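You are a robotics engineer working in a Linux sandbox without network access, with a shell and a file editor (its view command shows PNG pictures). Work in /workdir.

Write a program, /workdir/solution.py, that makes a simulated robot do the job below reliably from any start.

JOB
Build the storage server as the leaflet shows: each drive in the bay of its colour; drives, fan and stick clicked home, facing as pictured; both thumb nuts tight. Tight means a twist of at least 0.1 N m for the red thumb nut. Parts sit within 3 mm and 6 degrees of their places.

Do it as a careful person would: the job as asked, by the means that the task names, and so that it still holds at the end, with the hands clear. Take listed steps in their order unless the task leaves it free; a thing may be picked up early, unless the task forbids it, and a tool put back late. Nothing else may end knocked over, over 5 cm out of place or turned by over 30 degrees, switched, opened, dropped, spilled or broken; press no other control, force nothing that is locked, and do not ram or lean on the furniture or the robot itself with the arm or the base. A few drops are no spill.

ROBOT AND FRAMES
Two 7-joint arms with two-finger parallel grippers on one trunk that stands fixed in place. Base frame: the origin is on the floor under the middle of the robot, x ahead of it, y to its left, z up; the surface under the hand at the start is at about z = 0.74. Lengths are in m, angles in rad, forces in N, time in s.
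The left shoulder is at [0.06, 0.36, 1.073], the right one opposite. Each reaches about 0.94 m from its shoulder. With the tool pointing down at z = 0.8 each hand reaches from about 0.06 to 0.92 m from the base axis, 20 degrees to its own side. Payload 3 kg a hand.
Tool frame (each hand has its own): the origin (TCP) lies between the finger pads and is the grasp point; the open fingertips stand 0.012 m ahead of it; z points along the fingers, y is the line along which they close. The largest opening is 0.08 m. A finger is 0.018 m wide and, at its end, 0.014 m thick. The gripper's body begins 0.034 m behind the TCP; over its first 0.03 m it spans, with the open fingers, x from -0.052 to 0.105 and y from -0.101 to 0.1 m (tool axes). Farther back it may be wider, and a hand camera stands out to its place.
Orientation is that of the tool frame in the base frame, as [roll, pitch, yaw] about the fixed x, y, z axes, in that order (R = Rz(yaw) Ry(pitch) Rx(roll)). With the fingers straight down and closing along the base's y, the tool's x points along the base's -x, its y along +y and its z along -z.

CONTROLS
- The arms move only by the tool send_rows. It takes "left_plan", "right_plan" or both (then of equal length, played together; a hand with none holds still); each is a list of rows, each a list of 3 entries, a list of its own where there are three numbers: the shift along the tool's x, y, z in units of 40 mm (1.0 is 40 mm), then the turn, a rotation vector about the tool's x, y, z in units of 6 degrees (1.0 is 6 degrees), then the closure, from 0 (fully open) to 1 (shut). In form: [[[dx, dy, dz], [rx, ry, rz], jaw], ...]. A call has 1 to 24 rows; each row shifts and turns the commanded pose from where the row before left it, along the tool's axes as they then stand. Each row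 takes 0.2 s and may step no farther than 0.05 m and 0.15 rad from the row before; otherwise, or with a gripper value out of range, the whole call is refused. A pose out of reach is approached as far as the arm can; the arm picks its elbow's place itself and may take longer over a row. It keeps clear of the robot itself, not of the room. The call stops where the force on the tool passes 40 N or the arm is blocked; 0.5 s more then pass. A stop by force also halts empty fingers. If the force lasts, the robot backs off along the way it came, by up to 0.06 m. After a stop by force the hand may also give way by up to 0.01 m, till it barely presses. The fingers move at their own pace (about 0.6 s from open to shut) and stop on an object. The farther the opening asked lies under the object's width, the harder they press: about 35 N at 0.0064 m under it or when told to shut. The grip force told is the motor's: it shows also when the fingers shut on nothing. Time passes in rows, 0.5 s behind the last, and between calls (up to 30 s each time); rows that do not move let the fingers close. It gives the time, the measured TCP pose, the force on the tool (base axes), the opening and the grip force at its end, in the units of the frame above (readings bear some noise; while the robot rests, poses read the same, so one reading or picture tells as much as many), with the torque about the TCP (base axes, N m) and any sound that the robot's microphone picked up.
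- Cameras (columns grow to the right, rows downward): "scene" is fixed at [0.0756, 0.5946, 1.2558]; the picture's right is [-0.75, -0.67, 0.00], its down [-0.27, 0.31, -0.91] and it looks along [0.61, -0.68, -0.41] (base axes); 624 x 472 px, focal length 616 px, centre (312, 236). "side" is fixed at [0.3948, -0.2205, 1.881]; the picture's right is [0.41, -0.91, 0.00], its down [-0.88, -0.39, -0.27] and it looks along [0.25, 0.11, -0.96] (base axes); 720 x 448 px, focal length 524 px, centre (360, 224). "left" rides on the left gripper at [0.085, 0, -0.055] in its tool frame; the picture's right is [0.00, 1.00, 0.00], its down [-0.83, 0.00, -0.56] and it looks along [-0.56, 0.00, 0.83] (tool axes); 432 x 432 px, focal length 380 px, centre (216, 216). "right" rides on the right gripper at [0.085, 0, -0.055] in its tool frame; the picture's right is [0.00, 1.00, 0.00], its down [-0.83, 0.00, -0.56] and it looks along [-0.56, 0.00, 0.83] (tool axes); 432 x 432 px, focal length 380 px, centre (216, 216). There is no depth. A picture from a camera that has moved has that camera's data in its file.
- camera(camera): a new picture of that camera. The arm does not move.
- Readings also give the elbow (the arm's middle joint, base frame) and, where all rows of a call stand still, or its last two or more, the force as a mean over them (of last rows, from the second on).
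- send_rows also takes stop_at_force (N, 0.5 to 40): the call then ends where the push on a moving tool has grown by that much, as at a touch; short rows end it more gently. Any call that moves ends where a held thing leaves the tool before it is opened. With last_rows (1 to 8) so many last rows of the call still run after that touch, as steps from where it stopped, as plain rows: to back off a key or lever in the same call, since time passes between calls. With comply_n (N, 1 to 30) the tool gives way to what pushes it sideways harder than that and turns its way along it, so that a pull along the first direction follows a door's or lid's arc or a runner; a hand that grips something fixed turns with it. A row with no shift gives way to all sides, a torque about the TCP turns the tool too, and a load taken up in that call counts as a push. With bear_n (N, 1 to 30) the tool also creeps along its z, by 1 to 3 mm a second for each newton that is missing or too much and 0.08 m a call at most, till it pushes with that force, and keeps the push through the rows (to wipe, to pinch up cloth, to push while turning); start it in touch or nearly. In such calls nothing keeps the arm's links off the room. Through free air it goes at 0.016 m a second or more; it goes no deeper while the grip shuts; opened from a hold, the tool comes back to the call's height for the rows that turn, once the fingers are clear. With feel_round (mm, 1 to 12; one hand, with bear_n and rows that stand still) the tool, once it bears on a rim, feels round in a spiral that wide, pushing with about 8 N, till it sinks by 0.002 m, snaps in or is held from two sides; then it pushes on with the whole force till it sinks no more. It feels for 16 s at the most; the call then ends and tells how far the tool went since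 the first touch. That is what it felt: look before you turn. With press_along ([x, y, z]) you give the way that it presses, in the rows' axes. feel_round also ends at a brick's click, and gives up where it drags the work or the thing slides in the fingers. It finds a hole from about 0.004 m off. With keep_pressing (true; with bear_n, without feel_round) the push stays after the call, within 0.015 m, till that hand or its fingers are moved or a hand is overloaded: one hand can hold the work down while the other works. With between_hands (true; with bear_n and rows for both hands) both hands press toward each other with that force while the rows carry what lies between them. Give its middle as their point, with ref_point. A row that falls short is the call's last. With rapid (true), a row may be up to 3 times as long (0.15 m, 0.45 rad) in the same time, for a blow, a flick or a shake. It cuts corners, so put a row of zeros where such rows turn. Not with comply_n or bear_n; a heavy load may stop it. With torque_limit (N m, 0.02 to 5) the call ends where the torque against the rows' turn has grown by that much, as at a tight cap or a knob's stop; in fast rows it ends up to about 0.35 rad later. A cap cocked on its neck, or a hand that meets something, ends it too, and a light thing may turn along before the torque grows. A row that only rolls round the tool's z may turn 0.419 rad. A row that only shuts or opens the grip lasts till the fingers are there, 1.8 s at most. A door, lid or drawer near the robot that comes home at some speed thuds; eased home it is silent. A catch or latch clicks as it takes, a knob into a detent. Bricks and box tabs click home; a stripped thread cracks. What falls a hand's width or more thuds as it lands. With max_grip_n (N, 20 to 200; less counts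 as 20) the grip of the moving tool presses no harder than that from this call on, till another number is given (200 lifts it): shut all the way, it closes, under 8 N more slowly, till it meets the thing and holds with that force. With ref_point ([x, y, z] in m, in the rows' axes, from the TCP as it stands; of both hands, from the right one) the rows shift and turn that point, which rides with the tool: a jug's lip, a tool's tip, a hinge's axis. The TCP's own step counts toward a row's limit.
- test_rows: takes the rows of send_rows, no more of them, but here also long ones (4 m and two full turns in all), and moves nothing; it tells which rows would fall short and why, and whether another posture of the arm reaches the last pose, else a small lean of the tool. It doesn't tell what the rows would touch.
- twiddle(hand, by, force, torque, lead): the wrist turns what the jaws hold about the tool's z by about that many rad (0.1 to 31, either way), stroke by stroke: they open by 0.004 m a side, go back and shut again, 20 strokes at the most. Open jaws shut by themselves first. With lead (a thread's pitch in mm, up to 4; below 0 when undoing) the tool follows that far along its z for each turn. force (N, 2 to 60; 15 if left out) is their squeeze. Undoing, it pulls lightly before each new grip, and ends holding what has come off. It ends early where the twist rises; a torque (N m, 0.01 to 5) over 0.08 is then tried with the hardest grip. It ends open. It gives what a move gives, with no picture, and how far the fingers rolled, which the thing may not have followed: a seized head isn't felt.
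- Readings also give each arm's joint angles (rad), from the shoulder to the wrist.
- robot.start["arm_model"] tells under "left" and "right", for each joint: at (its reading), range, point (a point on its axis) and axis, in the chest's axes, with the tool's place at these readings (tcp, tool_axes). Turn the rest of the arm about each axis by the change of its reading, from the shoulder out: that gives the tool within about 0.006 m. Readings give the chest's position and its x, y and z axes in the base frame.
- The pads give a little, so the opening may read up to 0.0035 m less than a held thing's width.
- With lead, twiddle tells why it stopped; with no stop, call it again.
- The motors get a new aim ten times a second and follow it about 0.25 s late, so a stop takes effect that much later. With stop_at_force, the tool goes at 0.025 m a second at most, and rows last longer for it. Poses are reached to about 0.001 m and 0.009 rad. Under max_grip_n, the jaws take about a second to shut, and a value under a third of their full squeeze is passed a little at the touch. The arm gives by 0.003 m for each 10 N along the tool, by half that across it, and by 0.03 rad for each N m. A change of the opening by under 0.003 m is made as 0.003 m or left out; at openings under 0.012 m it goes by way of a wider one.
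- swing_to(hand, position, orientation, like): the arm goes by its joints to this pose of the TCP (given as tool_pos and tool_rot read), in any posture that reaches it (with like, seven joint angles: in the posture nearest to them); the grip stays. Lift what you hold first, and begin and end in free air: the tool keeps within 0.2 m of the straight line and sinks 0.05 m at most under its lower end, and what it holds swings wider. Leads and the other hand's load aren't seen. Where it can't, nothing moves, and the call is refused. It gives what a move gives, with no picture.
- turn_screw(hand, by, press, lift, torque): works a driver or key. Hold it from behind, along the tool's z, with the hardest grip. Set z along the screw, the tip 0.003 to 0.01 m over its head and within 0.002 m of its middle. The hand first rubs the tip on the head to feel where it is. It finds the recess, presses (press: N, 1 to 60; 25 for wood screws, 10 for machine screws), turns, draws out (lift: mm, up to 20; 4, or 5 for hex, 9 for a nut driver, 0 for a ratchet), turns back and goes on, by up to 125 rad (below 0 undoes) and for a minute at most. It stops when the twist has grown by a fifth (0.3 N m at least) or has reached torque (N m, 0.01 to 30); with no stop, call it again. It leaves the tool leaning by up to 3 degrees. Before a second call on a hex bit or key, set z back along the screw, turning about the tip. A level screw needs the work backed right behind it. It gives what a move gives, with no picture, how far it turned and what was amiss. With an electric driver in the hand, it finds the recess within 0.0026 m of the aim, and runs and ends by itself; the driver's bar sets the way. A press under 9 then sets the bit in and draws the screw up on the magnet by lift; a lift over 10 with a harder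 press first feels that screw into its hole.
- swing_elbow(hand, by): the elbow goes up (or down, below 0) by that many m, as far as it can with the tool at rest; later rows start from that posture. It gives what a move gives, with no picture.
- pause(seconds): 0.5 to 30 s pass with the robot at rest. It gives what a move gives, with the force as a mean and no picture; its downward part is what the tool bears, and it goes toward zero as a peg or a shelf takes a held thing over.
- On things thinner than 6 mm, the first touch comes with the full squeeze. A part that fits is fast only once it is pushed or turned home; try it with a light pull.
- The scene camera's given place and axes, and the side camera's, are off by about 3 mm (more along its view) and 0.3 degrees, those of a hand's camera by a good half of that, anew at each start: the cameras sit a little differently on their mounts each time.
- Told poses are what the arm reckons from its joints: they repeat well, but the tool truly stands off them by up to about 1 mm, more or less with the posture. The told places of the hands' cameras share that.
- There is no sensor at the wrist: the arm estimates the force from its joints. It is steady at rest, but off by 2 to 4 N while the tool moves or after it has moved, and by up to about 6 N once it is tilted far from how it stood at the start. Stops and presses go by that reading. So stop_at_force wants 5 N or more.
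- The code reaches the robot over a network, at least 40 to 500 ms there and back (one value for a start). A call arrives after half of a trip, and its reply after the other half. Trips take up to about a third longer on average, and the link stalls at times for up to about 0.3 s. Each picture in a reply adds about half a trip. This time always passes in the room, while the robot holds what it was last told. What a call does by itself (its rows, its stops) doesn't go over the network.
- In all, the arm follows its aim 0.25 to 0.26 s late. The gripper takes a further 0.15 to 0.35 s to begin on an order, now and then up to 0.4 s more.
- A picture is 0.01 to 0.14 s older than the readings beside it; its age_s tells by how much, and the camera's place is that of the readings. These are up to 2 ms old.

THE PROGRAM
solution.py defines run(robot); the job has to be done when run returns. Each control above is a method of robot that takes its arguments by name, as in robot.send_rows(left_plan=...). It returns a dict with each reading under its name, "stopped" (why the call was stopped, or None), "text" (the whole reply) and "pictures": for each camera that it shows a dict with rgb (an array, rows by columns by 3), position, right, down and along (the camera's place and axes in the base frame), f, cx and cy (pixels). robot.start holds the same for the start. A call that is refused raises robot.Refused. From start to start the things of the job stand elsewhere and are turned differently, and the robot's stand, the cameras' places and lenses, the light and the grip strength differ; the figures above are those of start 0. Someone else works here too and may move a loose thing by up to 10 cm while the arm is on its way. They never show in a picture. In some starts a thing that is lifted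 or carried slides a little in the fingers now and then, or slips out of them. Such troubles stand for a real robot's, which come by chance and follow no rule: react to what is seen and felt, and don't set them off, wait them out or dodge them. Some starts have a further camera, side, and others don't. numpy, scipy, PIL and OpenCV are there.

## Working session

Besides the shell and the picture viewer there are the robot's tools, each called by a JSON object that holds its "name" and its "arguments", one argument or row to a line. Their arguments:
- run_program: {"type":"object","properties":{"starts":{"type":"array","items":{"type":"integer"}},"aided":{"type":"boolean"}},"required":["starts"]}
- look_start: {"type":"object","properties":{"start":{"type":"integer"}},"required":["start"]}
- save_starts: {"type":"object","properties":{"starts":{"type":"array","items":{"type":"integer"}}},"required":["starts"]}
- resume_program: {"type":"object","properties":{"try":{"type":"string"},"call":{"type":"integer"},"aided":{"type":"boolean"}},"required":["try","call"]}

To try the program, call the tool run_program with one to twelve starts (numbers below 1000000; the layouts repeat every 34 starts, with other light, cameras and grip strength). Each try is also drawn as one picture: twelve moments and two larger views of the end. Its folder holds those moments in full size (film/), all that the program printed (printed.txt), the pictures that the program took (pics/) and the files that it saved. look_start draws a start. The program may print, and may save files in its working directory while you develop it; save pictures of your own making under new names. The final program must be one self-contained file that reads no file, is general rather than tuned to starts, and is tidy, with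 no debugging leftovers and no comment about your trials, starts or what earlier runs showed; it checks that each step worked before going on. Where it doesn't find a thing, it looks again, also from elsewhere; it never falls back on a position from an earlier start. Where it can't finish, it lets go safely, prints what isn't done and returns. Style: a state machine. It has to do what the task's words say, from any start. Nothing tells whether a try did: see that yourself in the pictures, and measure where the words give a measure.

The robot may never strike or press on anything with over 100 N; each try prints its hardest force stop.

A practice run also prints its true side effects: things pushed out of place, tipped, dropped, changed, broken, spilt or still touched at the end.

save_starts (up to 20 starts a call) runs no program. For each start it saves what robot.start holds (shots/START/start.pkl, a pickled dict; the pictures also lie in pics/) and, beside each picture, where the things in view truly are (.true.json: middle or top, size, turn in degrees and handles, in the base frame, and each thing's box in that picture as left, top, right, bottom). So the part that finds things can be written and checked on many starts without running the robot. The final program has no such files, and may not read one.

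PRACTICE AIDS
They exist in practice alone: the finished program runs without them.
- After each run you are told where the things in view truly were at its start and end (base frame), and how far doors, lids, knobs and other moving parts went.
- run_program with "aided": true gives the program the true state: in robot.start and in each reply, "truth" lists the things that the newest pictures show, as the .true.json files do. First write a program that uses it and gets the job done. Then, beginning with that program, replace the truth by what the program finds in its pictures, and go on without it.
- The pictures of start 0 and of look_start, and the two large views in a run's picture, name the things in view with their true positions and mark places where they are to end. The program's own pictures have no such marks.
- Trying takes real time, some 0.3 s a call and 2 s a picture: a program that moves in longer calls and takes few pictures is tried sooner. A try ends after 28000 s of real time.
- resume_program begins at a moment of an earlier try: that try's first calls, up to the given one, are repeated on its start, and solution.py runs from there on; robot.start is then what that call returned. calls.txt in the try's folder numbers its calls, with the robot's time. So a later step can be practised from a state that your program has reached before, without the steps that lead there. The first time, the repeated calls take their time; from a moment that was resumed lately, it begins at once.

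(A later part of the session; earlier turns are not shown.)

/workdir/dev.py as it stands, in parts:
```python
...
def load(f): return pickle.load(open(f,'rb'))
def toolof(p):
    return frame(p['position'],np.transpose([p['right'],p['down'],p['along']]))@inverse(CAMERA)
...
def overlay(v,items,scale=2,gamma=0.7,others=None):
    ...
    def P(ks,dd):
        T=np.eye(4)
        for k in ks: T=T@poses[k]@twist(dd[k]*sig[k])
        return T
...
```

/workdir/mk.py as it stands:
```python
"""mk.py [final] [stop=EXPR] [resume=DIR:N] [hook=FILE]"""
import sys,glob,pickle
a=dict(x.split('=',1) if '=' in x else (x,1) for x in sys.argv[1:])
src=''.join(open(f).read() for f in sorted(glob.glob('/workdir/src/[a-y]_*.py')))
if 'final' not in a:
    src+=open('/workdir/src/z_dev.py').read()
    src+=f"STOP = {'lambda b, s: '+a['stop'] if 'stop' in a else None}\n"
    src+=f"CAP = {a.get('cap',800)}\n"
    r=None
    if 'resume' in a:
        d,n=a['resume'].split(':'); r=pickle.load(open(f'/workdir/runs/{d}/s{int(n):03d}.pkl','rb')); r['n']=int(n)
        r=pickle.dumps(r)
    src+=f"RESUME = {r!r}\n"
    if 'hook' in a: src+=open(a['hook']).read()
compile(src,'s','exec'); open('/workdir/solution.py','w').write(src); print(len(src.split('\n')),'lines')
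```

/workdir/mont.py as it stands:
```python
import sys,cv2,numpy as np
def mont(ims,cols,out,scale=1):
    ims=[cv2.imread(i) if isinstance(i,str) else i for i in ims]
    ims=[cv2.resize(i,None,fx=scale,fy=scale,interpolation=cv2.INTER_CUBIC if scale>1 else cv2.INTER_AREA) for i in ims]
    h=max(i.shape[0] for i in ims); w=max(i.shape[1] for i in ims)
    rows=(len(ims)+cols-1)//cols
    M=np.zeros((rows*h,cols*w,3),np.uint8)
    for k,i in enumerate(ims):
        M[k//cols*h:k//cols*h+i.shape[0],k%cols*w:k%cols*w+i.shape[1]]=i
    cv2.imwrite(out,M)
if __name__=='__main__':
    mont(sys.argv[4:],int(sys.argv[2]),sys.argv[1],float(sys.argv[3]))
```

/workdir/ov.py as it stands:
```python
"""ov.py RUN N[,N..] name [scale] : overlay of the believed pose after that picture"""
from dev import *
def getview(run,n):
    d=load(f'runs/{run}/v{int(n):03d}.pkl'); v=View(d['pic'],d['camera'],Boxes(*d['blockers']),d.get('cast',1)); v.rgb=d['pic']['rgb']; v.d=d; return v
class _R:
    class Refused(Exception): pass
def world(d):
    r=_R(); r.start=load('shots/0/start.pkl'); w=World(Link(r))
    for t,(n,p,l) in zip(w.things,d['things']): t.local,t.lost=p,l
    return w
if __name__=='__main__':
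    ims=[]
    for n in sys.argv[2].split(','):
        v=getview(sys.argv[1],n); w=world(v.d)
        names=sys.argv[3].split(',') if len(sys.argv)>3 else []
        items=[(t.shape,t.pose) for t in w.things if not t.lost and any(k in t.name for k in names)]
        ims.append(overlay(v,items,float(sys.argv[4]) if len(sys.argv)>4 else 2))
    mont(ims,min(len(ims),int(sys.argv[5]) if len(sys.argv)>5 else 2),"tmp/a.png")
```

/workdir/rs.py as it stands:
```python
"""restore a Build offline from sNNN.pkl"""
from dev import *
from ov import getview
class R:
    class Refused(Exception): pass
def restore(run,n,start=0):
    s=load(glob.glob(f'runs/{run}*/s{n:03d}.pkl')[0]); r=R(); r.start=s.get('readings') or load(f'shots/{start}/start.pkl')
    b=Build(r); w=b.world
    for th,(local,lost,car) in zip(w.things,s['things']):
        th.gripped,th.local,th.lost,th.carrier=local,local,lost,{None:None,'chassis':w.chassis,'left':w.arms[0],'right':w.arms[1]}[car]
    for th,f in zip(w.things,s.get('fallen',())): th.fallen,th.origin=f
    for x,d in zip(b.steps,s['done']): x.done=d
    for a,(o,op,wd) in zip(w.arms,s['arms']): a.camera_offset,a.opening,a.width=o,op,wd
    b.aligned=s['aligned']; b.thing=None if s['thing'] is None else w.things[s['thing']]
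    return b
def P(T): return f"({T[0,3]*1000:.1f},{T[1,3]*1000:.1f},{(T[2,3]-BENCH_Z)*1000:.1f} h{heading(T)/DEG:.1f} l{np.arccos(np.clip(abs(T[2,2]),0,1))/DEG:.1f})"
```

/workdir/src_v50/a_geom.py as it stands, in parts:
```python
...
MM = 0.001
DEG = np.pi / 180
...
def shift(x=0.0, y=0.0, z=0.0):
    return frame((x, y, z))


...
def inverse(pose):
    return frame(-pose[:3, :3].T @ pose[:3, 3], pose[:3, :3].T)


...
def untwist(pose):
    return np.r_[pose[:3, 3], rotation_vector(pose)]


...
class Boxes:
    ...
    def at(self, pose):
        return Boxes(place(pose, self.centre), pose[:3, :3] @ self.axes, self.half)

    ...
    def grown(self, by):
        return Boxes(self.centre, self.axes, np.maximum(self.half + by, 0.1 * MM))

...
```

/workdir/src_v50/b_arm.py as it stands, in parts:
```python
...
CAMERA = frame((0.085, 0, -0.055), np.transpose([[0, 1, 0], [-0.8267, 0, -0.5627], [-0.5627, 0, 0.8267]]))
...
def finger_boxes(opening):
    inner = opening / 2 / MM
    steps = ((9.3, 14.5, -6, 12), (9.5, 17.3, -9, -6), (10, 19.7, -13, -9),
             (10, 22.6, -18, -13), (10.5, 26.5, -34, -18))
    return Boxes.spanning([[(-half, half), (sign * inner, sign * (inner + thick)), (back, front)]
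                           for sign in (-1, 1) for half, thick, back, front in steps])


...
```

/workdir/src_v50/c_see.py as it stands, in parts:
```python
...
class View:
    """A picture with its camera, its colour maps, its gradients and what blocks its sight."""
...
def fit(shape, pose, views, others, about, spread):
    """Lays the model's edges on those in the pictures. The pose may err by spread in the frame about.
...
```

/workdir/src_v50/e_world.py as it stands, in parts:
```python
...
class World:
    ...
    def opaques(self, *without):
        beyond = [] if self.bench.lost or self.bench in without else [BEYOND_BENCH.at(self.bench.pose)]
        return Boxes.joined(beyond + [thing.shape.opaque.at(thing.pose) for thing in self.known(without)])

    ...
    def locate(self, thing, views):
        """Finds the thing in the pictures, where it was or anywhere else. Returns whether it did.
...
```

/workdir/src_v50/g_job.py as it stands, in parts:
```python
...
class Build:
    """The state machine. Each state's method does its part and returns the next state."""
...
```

View /workdir/tmp/a.png

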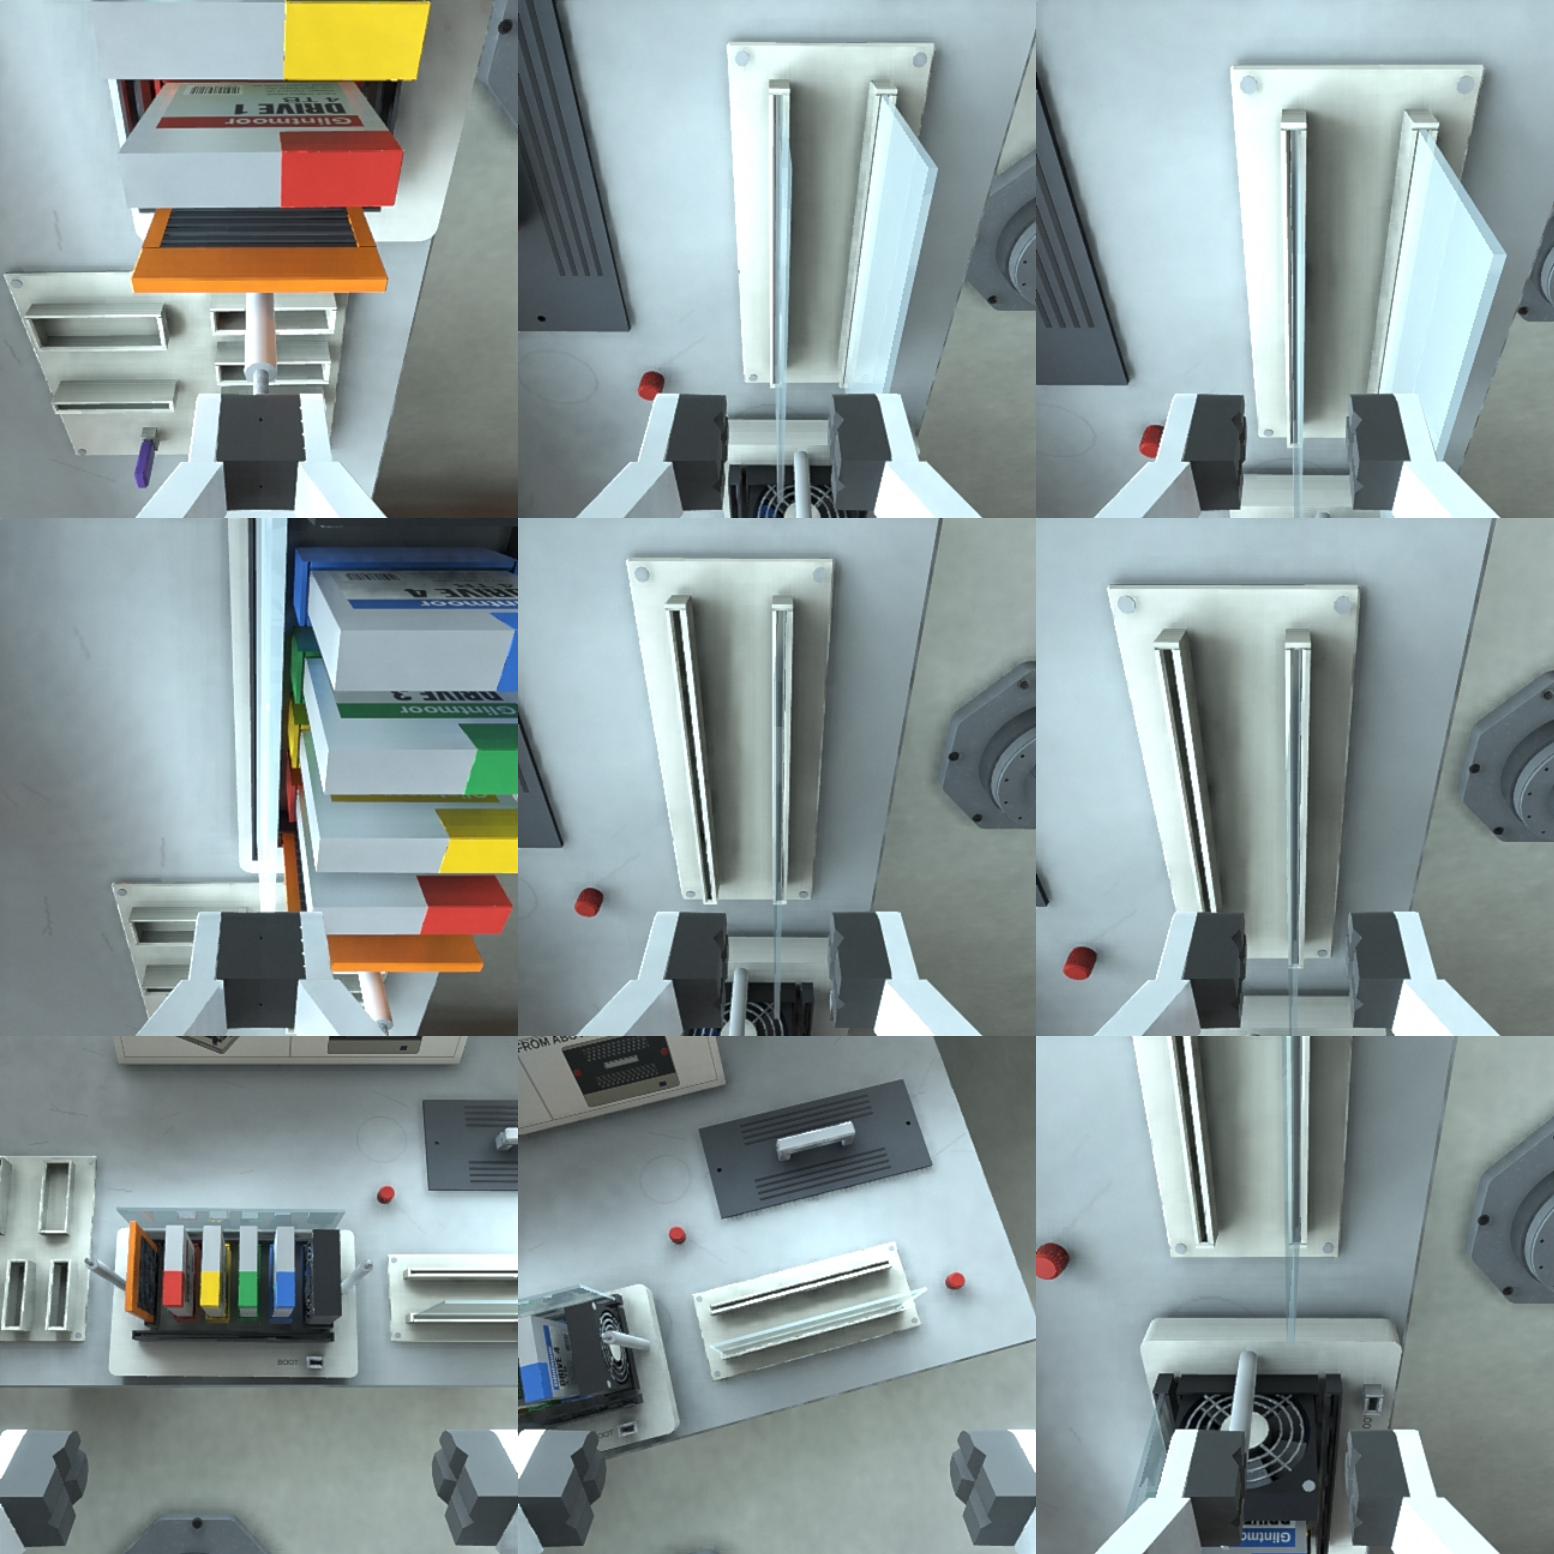

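```bash
cd /workdir && for f in runs/0[3-5]*/printed.txt; do if grep -q "panel" $f; then echo "$f: $(grep -c . $f) $(grep panel $f | sort | uniq -c | tr '\n' ';' | cut -c1-220) => $(tail -1 $f | cut -c1-60)"; fi; done; echo; cat runs/0[4-5]*/printed.txt | grep "slipped out" | sed 's/.*the //' | sort | uniq -c; ls -d runs/0[4-5]* | wc -l
```

```text
runs/030_start46/printed.txt: 18       8 CHOOSE: no way to move the side panel;      1 Not done: side panel, side panel, lid, thumb nut, thumb nut, boot stick;      8 PLACE: the side panel did not go in; => Not done: side panel, side panel, lid, thumb nut, thumb nut,
runs/033_start73/printed.txt: 16       1 Not done: blue drive, green drive, yellow drive, red drive, fan, dust filter, side panel, side panel, lid, thumb nut, thumb nut, boot stick; => Not done: blue drive, green drive, yellow drive, red drive, 
runs/033_start83/printed.txt: 17       1 Not done: side panel, side panel, lid, thumb nut, thumb nut, boot stick;      2 PLACE: the side panel did not go in; => Not done: side panel, side panel, lid, thumb nut, thumb nut,
runs/033_start84/printed.txt: 10       1 Not done: yellow drive, red drive, fan, dust filter, side panel, side panel, lid, thumb nut, thumb nut, boot stick; => Not done: yellow drive, red drive, fan, dust filter, side pa
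runs/033_start88/printed.txt: 8       1 Not done: fan, dust filter, side panel, side panel, lid, thumb nut, thumb nut, boot stick; => Not done: fan, dust filter, side panel, side panel, lid, thu
runs/033_start91/printed.txt: 9       1 Not done: blue drive, green drive, yellow drive, red drive, fan, dust filter, side panel, side panel, lid, thumb nut, thumb nut, boot stick; => Not done: blue drive, green drive, yellow drive, red drive, 
runs/033_start93/printed.txt: 18       1 Not done: blue drive, green drive, yellow drive, red drive, fan, dust filter, side panel, side panel, lid, thumb nut, thumb nut, boot stick; => Not done: blue drive, green drive, yellow drive, red drive, 
runs/034_start12/printed.txt: 21       1 Not done: blue drive, green drive, yellow drive, red drive, fan, dust filter, side panel, side panel, lid, thumb nut, thumb nut, boot stick; => Not done: blue drive, green drive, yellow drive, red drive, 
runs/035_start107/printed.txt: 9       1 Not done: blue drive, green drive, yellow drive, red drive, fan, dust filter, side panel, side panel, lid, thumb nut, thumb nut, boot stick; => Not done: blue drive, green drive, yellow drive, red drive, 
runs/035_start129/printed.txt: 11       1 Not done: red drive, fan, dust filter, side panel, side panel, lid, thumb nut, thumb nut, boot stick; => Not done: red drive, fan, dust filter, side panel, side pane
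runs/035_start73/printed.txt: 1       1 Not done: blue drive, green drive, yellow drive, red drive, fan, dust filter, side panel, side panel, lid, thumb nut, thumb nut, boot stick; => Not done: blue drive, green drive, yellow drive, red drive, 
runs/035_start89/printed.txt: 11       1 Not done: fan, dust filter, side panel, side panel, lid, thumb nut, thumb nut, boot stick; => Not done: fan, dust filter, side panel, side panel, lid, thu
runs/037_start1021/printed.txt: 11       1 CHECK: the side panel is not home;      9 CHOOSE: no way to take the side panel;      1 Not done: side panel, side panel, lid, thumb nut, thumb nut, boot stick; => Not done: side panel, side panel, lid, thumb nut, thumb nut,
runs/037_start1023/printed.txt: 10       1 Not done: blue drive, green drive, yellow drive, red drive, fan, dust filter, side panel, side panel, lid, thumb nut, thumb nut, boot stick; => Not done: blue drive, green drive, yellow drive, red drive, 
runs/037_start1025/printed.txt: 12       1 Not done: green drive, yellow drive, red drive, fan, dust filter, side panel, side panel, lid, thumb nut, thumb nut, boot stick; => Not done: green drive, yellow drive, red drive, fan, dust fi
runs/037_start1028/printed.txt: 12       1 Not done: fan, dust filter, side panel, side panel, lid, thumb nut, thumb nut, boot stick; => Not done: fan, dust filter, side panel, side panel, lid, thu
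runs/038_start1062/printed.txt: 12       1 Not done: red drive, fan, dust filter, side panel, side panel, lid, thumb nut, thumb nut, boot stick; => Not done: red drive, fan, dust filter, side panel, side pane
runs/038_start1063/printed.txt: 11       1 Not done: blue drive, green drive, yellow drive, red drive, fan, dust filter, side panel, side panel, lid, thumb nut, thumb nut, boot stick; => Not done: blue drive, green drive, yellow drive, red drive, 
runs/038_start1064/printed.txt: 14       1 Not done: dust filter, side panel, side panel, lid, thumb nut, thumb nut, boot stick; => Not done: dust filter, side panel, side panel, lid, thumb nu
runs/038_start1066/printed.txt: 11       1 Not done: yellow drive, red drive, fan, dust filter, side panel, side panel, lid, thumb nut, thumb nut, boot stick; => Not done: yellow drive, red drive, fan, dust filter, side pa
runs/038_start1067/printed.txt: 22       1 CHECK: the side panel is not home;     19 CHOOSE: no way to move the side panel;      1 Not done: side panel, side panel, lid, thumb nut, thumb nut, boot stick; => Not done: side panel, side panel, lid, thumb nut, thumb nut,
runs/038_start1068/printed.txt: 11       1 Not done: blue drive, green drive, yellow drive, red drive, fan, dust filter, side panel, side panel, lid, thumb nut, thumb nut, boot stick; => Not done: blue drive, green drive, yellow drive, red drive, 
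runs/038_start1070/printed.txt: 4       1 Not done: yellow drive, red drive, fan, dust filter, side panel, side panel, lid, thumb nut, thumb nut, boot stick; => Not done: yellow drive, red drive, fan, dust filter, side pa
runs/038_start1072/printed.txt: 12       1 Not done: green drive, yellow drive, red drive, fan, dust filter, side panel, side panel, lid, thumb nut, thumb nut, boot stick; => Not done: green drive, yellow drive, red drive, fan, dust fi
runs/038_start1073/printed.txt: 11       1 Not done: yellow drive, red drive, fan, dust filter, side panel, side panel, lid, thumb nut, thumb nut, boot stick; => Not done: yellow drive, red drive, fan, dust filter, side pa
runs/039_start1074/printed.txt: 7       1 CHECK: the side panel is not home; => The server is built.
runs/039_start1081/printed.txt: 14       1 Not done: dust filter, side panel, side panel, lid, thumb nut, thumb nut, boot stick; => Not done: dust filter, side panel, side panel, lid, thumb nu
runs/046_start1102/printed.txt: 2       1 Not done: fan, dust filter, side panel, side panel, lid, thumb nut, thumb nut, boot stick; => Not done: fan, dust filter, side panel, side panel, lid, thu
runs/048_start1106/printed.txt: 4       1 Not done: fan, dust filter, side panel, side panel, lid, thumb nut, thumb nut, boot stick; => Not done: fan, dust filter, side panel, side panel, lid, thu
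runs/048_start1111/printed.txt: 11       1 Not done: yellow drive, red drive, fan, dust filter, side panel, side panel, lid, thumb nut, thumb nut, boot stick; => Not done: yellow drive, red drive, fan, dust filter, side pa
runs/048_start1113/printed.txt: 18       1 Not done: fan, dust filter, side panel, side panel, lid, thumb nut, thumb nut, boot stick; => Not done: fan, dust filter, side panel, side panel, lid, thu
runs/052_start1102/printed.txt: 5       1 Not done: side panel, lid, thumb nut, thumb nut, boot stick;      2 PICK: the right hand missed the side panel; => Not done: side panel, lid, thumb nut, thumb nut, boot stick
runs/053_start1131/printed.txt: 18       1 Not done: fan, dust filter, side panel, side panel, lid, thumb nut, thumb nut, boot stick; => Not done: fan, dust filter, side panel, side panel, lid, thu
runs/053_start1132/printed.txt: 7       1 Not done: fan, dust filter, side panel, side panel, lid, thumb nut, thumb nut, boot stick; => Not done: fan, dust filter, side panel, side panel, lid, thu
runs/054_start1147/printed.txt: 2       1 CHECK: the side panel is not home; => The server is built.
runs/056_start1151/printed.txt: 12       1 Not done: blue drive, green drive, yellow drive, red drive, fan, dust filter, side panel, side panel, lid, thumb nut, thumb nut, boot stick; => Not done: blue drive, green drive, yellow drive, red drive, 
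runs/056_start1154/printed.txt: 2       1 CARRY: the side panel slipped out;      1 Not done: side panel, lid, thumb nut, thumb nut, boot stick; => Not done: side panel, lid, thumb nut, thumb nut, boot stick
runs/056_start1157/printed.txt: 16       1 Not done: fan, dust filter, side panel, side panel, lid, thumb nut, thumb nut, boot stick; => Not done: fan, dust filter, side panel, side panel, lid, thu
runs/059_start1157/printed.txt: 28       1 Not done: fan, dust filter, side panel, side panel, lid, thumb nut, thumb nut, boot stick; => Not done: fan, dust filter, side panel, side panel, lid, thu

     11 blue drive slipped out
      3 boot stick slipped out
      9 dust filter slipped out
     13 fan slipped out
      6 green drive slipped out
      4 lid slipped out
      2 red drive slipped out
      1 side panel slipped out
     14 thumb nut slipped out
      8 yellow drive slipped out
106
```

```bash
cd /workdir && cat tmp/t1151.py; cat dev.py | head -60; cat runs/056_start1154/pics/293_right.json | head -c 600; grep -n "panel" runs/052_start1102/log.txt | tail -30 | cut -c1-200
```

```text
from dev import *
class R:
    class Refused(Exception): pass
r=R(); r.start=load('shots/0/start.pkl'); w=World(Link(r)); views=[]; casts={}
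for n in ('005_left','008_left','015_right','018_right'):
    p=json.load(open(f'runs/056_start1151/pics/{n}.json')); p['rgb']=cv2.imread(f'runs/056_start1151/pics/{n}.png')[...,::-1].copy()
    c=casts.setdefault(n[4:],colour_cast(p)); T=toolof(p)
    views.append(View(p,T@CAMERA,finger_boxes(0.05 if n in('005_left','015_right') else 0.08).grown(0.002).at(T),c)); print(c.dtype,views[-1].root.dtype)
bf=best_fit; marks=[]
def best_fit(*a):
    p,m=bf(*a); marks.append(round(m,2)); return p,m
import dev; dev.best_fit=best_fit
for t in w.things:
    marks.clear(); print(t.name,w.locate(t,views),t.sure,max(marks),t.pose[:3,3]*1000,round(heading(t.pose)/DEG))
"""offline helpers"""
import glob,pickle,sys,time,json
_src=''.join(open(f).read() for f in sorted(glob.glob('/workdir/src/[a-y]_*.py')))
exec(compile(_src,'all','exec'))
np.set_printoptions(precision=2,suppress=True,linewidth=180)
def load(f): return pickle.load(open(f,'rb'))
def toolof(p):
    return frame(p['position'],np.transpose([p['right'],p['down'],p['along']]))@inverse(CAMERA)
def mkview(p,offset=(0,0,0),gap=0.08):
    T=toolof(p)
    v=View(p,T@shift(*offset)@CAMERA,finger_boxes(gap).grown(0.002).at(T)); v.rgb=p['rgb']; v.tool=T
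    return v
def overlay(v,items,scale=2,gamma=0.7,others=None):
    im=cv2.resize(np.ascontiguousarray(v.rgb[:,:,::-1]),None,fx=scale,fy=scale,interpolation=cv2.INTER_CUBIC)
    im=(255*(im/255.)**gamma).astype(np.uint8)
    allb=Boxes.joined([s.opaque.at(p) for s,p in items]+([others] if others is not None else []))
    for shape,pose in items:
        e=shape.edges
        P=place(pose,e[:,:3]);T=e[:,3:6]@pose[:3,:3].T;N=e[:,6:9]@pose[:3,:3].T
        te=unit(v.eye-P);N=np.where(e[:,10:]>0,te,N);P=P+e[:,10:]*unit(np.cross(T,te))
        sh=v.shows(P,N,allb)
        a=v.project(P[sh])[0];b=unit(v.project(P[sh]+MM*T[sh])[0]-a)
        for p,t in zip(a,b):
            q=(p+0.5)*scale-0.5
            cv2.line(im,tuple(np.rint((q-2*t)*16).astype(int)),tuple(np.rint((q+2*t)*16).astype(int)),(255,0,255),1,cv2.LINE_AA,4)
    return im
from mont import mont
def crop(rgb,x0,y0,x1,y1,s=5,gamma=0.6):
    im=cv2.resize(np.ascontiguousarray(rgb[y0:y1,x0:x1,::-1]),None,fx=s,fy=s,interpolation=cv2.INTER_CUBIC); return (255*(im/255.)**gamma).astype(np.uint8)
import re
_m=re.search(r'def edge_evidence.*?\n    return .*?\n',_src,re.S).group(0)
exec(re.sub(r'\n    return .*\n','\n    return locals()\n',_m).replace('def edge_evidence','def evidence_locals'))
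_m=re.search(r'def edges_in_sight.*?\n    return .*?\n',_src,re.S).group(0)
exec(re.sub(r'\n    return .*\n','\n    return shown\n',_m).replace('def edges_in_sight','def shown_mask'))
def silh(shape,pose,view):
    e=shape.edges; P=place(pose,e[:,:3]); T=e[:,3:6]@pose[:3,:3].T
    return P+e[:,10:]*unit(np.cross(T,unit(view.eye-P)))
def bundle(make,par,free,obs,poses,sig,iters=12,psig=3.0,verbose=True,start=3.0):
    """obs: list of (view,key,arg,others); object pose = poses[key] (about own frame, sig[key]) ; shape=make(par,arg).
    key may be a tuple of keys -> product of poses"""
    par=dict(par); par0=dict(par); keys=list(poses); d={k:np.zeros(6) for k in keys}; n=len(free)+6*len(keys)
    def P(ks,dd):
        T=np.eye(4)
        for k in ks: T=T@poses[k]@twist(dd[k]*sig[k])
        return T
    for it in range(iters):
        s2=max(1.0,start*0.7**it)**2*1.2
        H=np.zeros((n,n)); b=np.zeros(n); tot=0;cnt=0;rms=[]
        cache={}
        for v,ks,arg,others in obs:
            if arg not in cache: cache[arg]=[make(par,arg)]+[make({**par,f:par[f]+0.01},arg) for f in free]
            sh=cache[arg]; T=P(ks,d)
            L=evidence_locals(sh[0],T,v,others,T,np.zeros(6))
            shown=shown_mask(sh[0],T,v,others); out=L['outward']
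            if not shown.any(): continue
            pl=np.take_along_axis(L['places'],L['best'],1); w=np.take_along_axis(L['weights'],L['best'],1)
            pull=w*np.exp(-pl**2/s2); pull*=pull/(pull.sum(1,keepdims=True)+1e-9)
            W=pull.sum(1); r=(pull*pl).sum(1)/(W+1e-9)
            J=np.zeros((len(W),n)); base=L['pixels']
            for i,s in enumerate(sh[1:]):
{"position": [0.5991, -0.3707, 1.2496], "right": [-0.2586, -0.966, -0.0043], "down": [-0.952, 0.2556, -0.1684], "along": [0.1637, -0.0395, -0.9857], "f": 380.4, "cx": 216.0, "cy": 216.0, "age_s": 0.024}550:PICK side panel
553:      refine panel rack 0.69  (610.0,-319.1,2.1 h-89.9 l1.2) d[0.4 0.3 0.2][-0.1 -0.1 -0. ] 0.1s
554:      locate side panel True  (634.5,-319.1,5.6 h-89.9 l1.2) d[0.4 0.4 0.2][-0.1 -0.1 -0. ] 0.3s
557:      refine panel rack 0.68  (610.1,-318.9,2.1 h-89.8 l1.3) d[-0.3  0.1  0.1][-0.1  0.   0. ] 0.1s
558:      locate side panel True  (634.5,-318.8,5.7 h-89.8 l1.3) d[-0.3  0.1  0. ][-0.1  0.   0. ] 0.3s
562:TROUBLE the right hand missed the side panel
563:RECOVER side panel
566:   plan side panel seat right cost0.45 tool(636.2,-245.9,100.9 h-89.8 l1.3) goal(566.0,-32.9,29.2 h-88.2 l0.2)  0.8s
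567:PICK side panel
570:      refine panel rack 0.71  (610.4,-323.1,2.2 h-89.8 l1.3) d[4.2 0.3 0.1][-0.1 -0.   0.1] 0.0s
571:      locate side panel True  (635.2,-325.1,-40.9 h-89.6 l6.9) d[  5.9   1.5 -46.6][ 2.2 -6.3  0.2] 0.1s
573:   plan side panel seat right cost0.80 tool(633.8,-385.2,63.0 h-90.3 l36.8) goal(566.0,-32.9,29.2 h-88.2 l0.2)  0.8s
574:PICK side panel
577:      refine panel rack 0.77  (610.0,-319.0,2.3 h-89.9 l1.4) d[-4.2 -0.4  0.1][-0.1  0.  -0.2] 0.0s
578:      locate side panel True  (633.8,-325.5,-44.6 h-89.9 l6.3) d[-0.1 -1.4 -3.7][ 0.1  0.6 -0.3] 0.1s
581:      refine panel rack 0.7  (610.0,-318.9,2.0 h-89.9 l1.5) d[-0.   0.  -0.3][-0.1  0.2  0.1] 0.0s
582:      locate side panel True  (633.7,-325.8,-55.4 h-89.8 l4.6) d[ -0.8  -0.3 -10.8][0.1 1.7 0.1] 0.1s
585:   plan side panel seat right cost0.56 tool(631.9,-390.1,45.9 h90.5 l10.6) goal(566.0,-32.9,29.2 h-88.2 l0.2)  0.9s
586:PICK side panel
590:      refine panel rack 0.7  (608.5,-317.1,1.9 h-89.8 l1.5) d[-1.8 -1.5 -0.1][-0.  0.  0.] 0.1s
591:      locate side panel True  (633.0,-325.6,-53.2 h-89.8 l4.8) d[-0.  -0.7  2.1][ 0.  -0.2  0. ] 0.2s
594:RECOVER side panel
597:   plan side panel seat right cost1.29 tool(631.2,-389.6,48.3 h-90.1 l19.7) goal(566.0,-32.9,29.2 h-88.2 l0.2)  0.9s
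598:PICK side panel
602:      refine panel rack 0.71  (610.1,-319.7,2.2 h-89.9 l1.6) d[2.6 1.6 0.3][-0.  -0.1 -0.1] 0.1s
603:      locate side panel True  (632.1,-329.5,-51.5 h-89.9 l4.4) d[ 4.  -0.9  1.4][-1.2  0.2 -0.1] 0.2s
606:      refine panel rack 0.68  (609.4,-318.6,2.0 h-89.8 l1.6) d[-1.1 -0.7 -0.1][-0.1  0.1  0.1] 0.1s
607:      locate side panel True  (631.2,-327.1,-60.4 h-89.8 l3.5) d[-3.1 -0.9 -8.7][-0.3  1.   0.1] 0.2s
610:RECOVER side panel
613:FINISH side panel
```

```bash
cd /workdir && cat > tmp/t1154.py <<'E'
from rs import *
import dev
b=restore('057_start1154',226); w=b.world
s=load('runs/057_start1154/s226.pkl')
def view(n):
    p=json.load(open(f'runs/056_start1154/pics/{n}.json')); p['rgb']=cv2.imread(f'runs/056_start1154/pics/{n}.png')[...,::-1].copy()
    arm=w.arms[n.endswith('right')]; T=toolof(p)
    v=View(p,T@arm.camera_offset@CAMERA,finger_boxes(0.08).grown(0.002).at(T),s['casts'][n.endswith('right')]); v.rgb=p['rgb']; return v
views=[view(n) for n in ('284_left','286_left','291_right','293_right')]
th=[p for p in w.panels if p.carrier is None][0]
print(P(th.pose),P(w.panel_rack.pose)); slot=th.pose
others=w.opaques(th)
for k in range(3):
    for sp in ([8*MM,1.5*MM,8*MM,1.5*DEG,5*DEG,0.5*DEG],[10*MM,1.5*MM,10*MM,2*DEG,6*DEG,0.5*DEG]):
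        mid=slot@shift(z=0.051)
        pose,share=fit(th.shape,slot,views,others,mid,sp)
        print(share,untwist(inverse(slot)@pose)*[1000,1000,1000,57,57,57],(pose@shift(z=0.051))[:3,3])
for k in range(3):
    th.lost,th.fallen,th.origin,th.seat=True,True,slot,b.steps[7].seat
    sl=w.panel_slots; w.panel_slots=lambda: sl() if sys._getframe(1).f_code.co_name=='guesses' else []
    print(w.locate(th,views),untwist(inverse(slot)@th.pose)*[1000,1000,1000,57,57,57],(th.pose@shift(z=0.051))[:3,3])
    w.panel_slots=sl
mont([overlay(v,[(th.shape,pose)],2) for v in views[2:]],2,'tmp/a.png')
E
PYTHONPATH=$PYTHONPATH:. python tmp/t1154.py
```

```text
(635.6,-419.3,4.1 h-89.9 l0.1) (659.8,-417.9,0.4 h-90.0 l0.3)
0.7082266589811532 [ 2.86  1.98  2.57 -0.53 -4.71 -0.49] [ 0.64 -0.42  0.8 ]
0.7099453798188081 [ 2.6   1.86  2.85 -0.58 -4.65 -0.49] [ 0.64 -0.42  0.8 ]
0.705643479205177 [ 2.74  1.91  2.63 -0.56 -4.67 -0.5 ] [ 0.64 -0.42  0.8 ]
0.7086804843069846 [ 3.15  2.09  3.02 -0.44 -4.93 -0.5 ] [ 0.64 -0.42  0.8 ]
0.7104397770365053 [ 2.35  1.74  2.55 -0.65 -4.47 -0.48] [ 0.64 -0.42  0.8 ]
0.7109434915467858 [ 2.42  1.74  2.88 -0.64 -4.58 -0.48] [ 0.64 -0.42  0.8 ]
True [-0.73  3.66 10.44  7.37  4.12 -0.28] [ 0.63 -0.42  0.8 ]
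True [-1.55  3.82 11.09  7.49  3.55  0.02] [ 0.63 -0.42  0.81]
True [-0.75  3.67 10.39  7.37  4.13 -0.27] [ 0.63 -0.42  0.8 ]
```

```bash
cd /workdir && cat >> tmp/t1154.py <<'E'
ims=[]
for ps in (pose,th.pose):
  for v,(x0,y0,x1,y1) in zip(views[2:],((300,170,432,290),(130,170,370,310))):
    im=overlay(v,[(th.shape,ps)],4); ims.append(cv2.copyMakeBorder(im[y0*4:y1*4,x0*4:x1*4],0,560-(y1-y0)*4,0,0,cv2.BORDER_CONSTANT))
cv2.imwrite('tmp/a.png',np.vstack([np.hstack(ims[:2]),np.hstack(ims[2:])]))
E
PYTHONPATH=$PYTHONPATH:. python tmp/t1154.py >/dev/null
```

```text
(no output)
```

View /workdir/tmp/a.png

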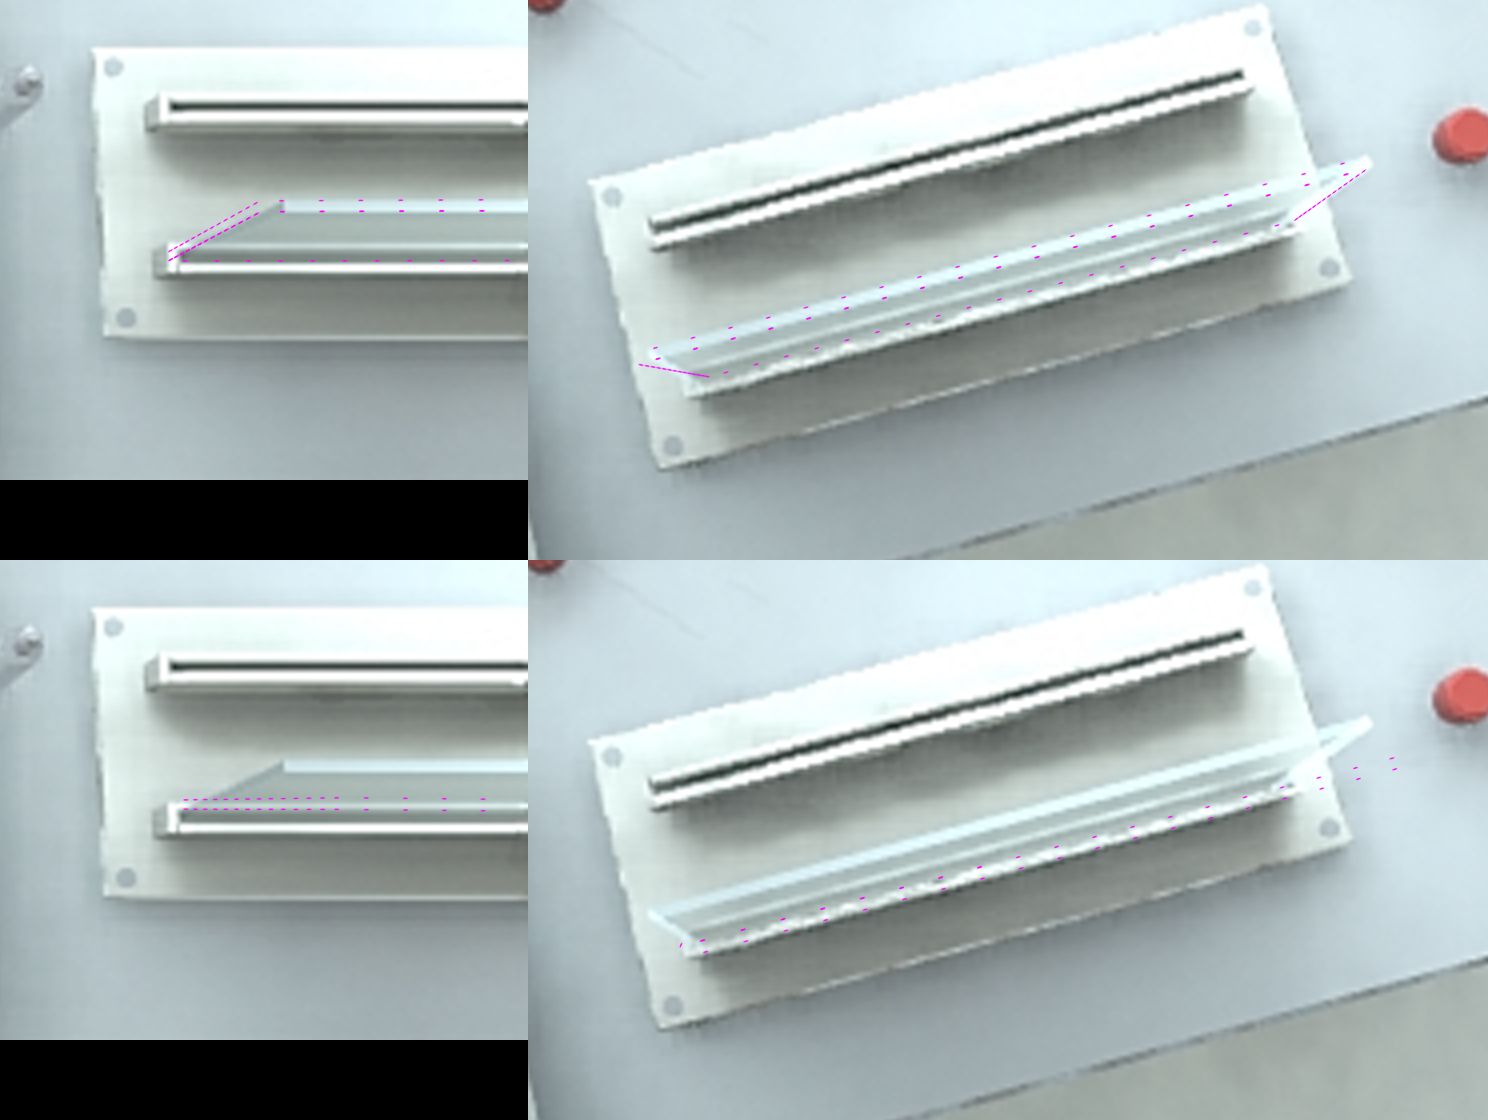

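```bash
cd /workdir && cat >> tmp/t1154.py <<'E'
ims=[]
for v,(x0,y0,x1,y1) in zip(views[2:],((300,170,432,290),(130,170,370,310))):
    im=overlay(v,[(th.shape,slot)],4); ims.append(cv2.copyMakeBorder(im[y0*4:y1*4,x0*4:x1*4],0,560-(y1-y0)*4,0,0,cv2.BORDER_CONSTANT))
cv2.imwrite('tmp/a.png',np.hstack(ims))
E
PYTHONPATH=$PYTHONPATH:. python tmp/t1154.py >/dev/null
cat > h13.py <<'E'

_ch0 = Build.choose
def _ch1(self):
    Build.choose = _ch0
    w = self.world
    th = [p for p in w.panels if p.carrier is None][0]
    th.origin, th.lost, th.fallen, th.seat = th.pose, True, True, self.steps[7].seat
    for a in w.arms: a.opening = min(a.gap, 0.08)
    self.thing, self.step = th, self.steps[7]
    return _ch0(self)
Build.choose = _ch1
E
python mk.py resume=057_start1154:226 hook=h13.py "stop=b.steps[7].done" cap=80
```

```text
2613 lines
```

View /workdir/tmp/a.png

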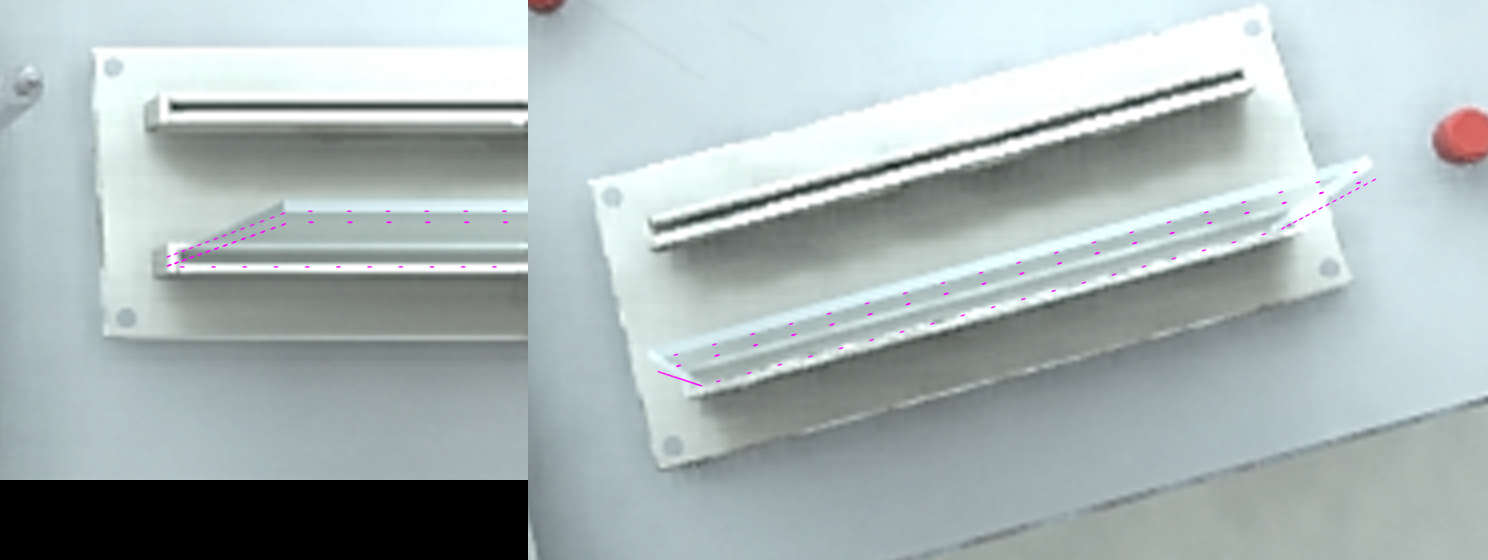

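{"name": "resume_program", "arguments": {
  "try": "056_start1154",
  "call": 239,
  "aided": true
}}

```text
start 1154: the program ran to its end; ended at 929 s after 81 calls; force stops 0; side effects: wnas panel0 on the floor; picture: runs/064_start1154/film.png
truly, at the start (base frame, m): server chassis middle [0.751, -0.122, 0.812], turned -98.0 degrees; dust filter middle [0.775, 0.145, 0.792], turned -90.0 degrees; clear side panel middle [0.636, -0.42, 0.795], turned -90.0 degrees; clear side panel middle [0.684, -0.42, 0.795], turned -90.0 degrees; server lid middle [0.847, -0.483, 0.754], turned -90.0 degrees; red taped drive middle [0.66, 0.111, 0.794], turned -90.0 degrees; yellow taped drive middle [0.66, 0.205, 0.794], turned -90.0 degrees; green taped drive middle [0.66, 0.064, 0.794], turned -90.0 degrees; blue taped drive middle [0.66, 0.158, 0.794], turned -90.0 degrees; server fan middle [0.641, 0.307, 0.752], turned 173.0 degrees; red thumb nut middle [0.781, -0.3, 0.747], turned 63.0 degrees; red thumb nut middle [0.603, -0.224, 0.747], turned 149.0 degrees; purple boot stick middle [0.76, 0.205, 0.765], turned -90.0 degrees
truly, at the end (base frame, m): server chassis middle [0.652, -0.127, 0.812], turned -91.0 degrees; dust filter middle [0.667, -0.042, 0.816], turned -91.0 degrees; clear side panel middle [0.642, 0.221, 0.001], turned -148.0 degrees; clear side panel middle [0.718, -0.127, 0.819], turned -91.0 degrees; server lid middle [0.847, -0.483, 0.754], turned -90.0 degrees; red taped drive middle [0.667, -0.079, 0.82], turned -90.0 degrees; yellow taped drive middle [0.666, -0.111, 0.82], turned -91.0 degrees; green taped drive middle [0.666, -0.143, 0.82], turned -91.0 degrees; blue taped drive middle [0.666, -0.175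, 0.82], turned -90.0 degrees; server fan middle [0.666, -0.214, 0.808], turned -91.0 degrees; red thumb nut middle [0.781, -0.3, 0.747], turned 63.0 degrees; red thumb nut middle [0.647, -0.59, 0.747], turned 149.0 degrees; purple boot stick middle [0.76, 0.205, 0.765], turned -90.0 degrees
REGRIP: the side panel slipped out
 line 368, in follow
    stopped = self.send(steps[first:first + 24], **options)["stopped"]
              ~~~~~~~~~^^^^^^^^^^^^^^^^^^^^^^^^^^^^^^^^^^^^
  File "solution.py", line 362, in send
    return self.link.call("send_rows", **{f"{self.side}_plan": rows}, **options)
           ~~~~~~~~~~~~~~^^^^^^^^^^^^^^^^^^^^^^^^^^^^^^^^^^^^^^^^^^^^^^^^^^^^^^^
  File "solution.py", line 2520, in _c
    if _n[0] - _n0[0] > CAP or time.time() - _t0 > 7000: raise _Cap('development cap')
                                                         ^^^^^^^^^^^^^^^^^^^^^^^^^^^^^
<run_path>._Cap: development cap
```

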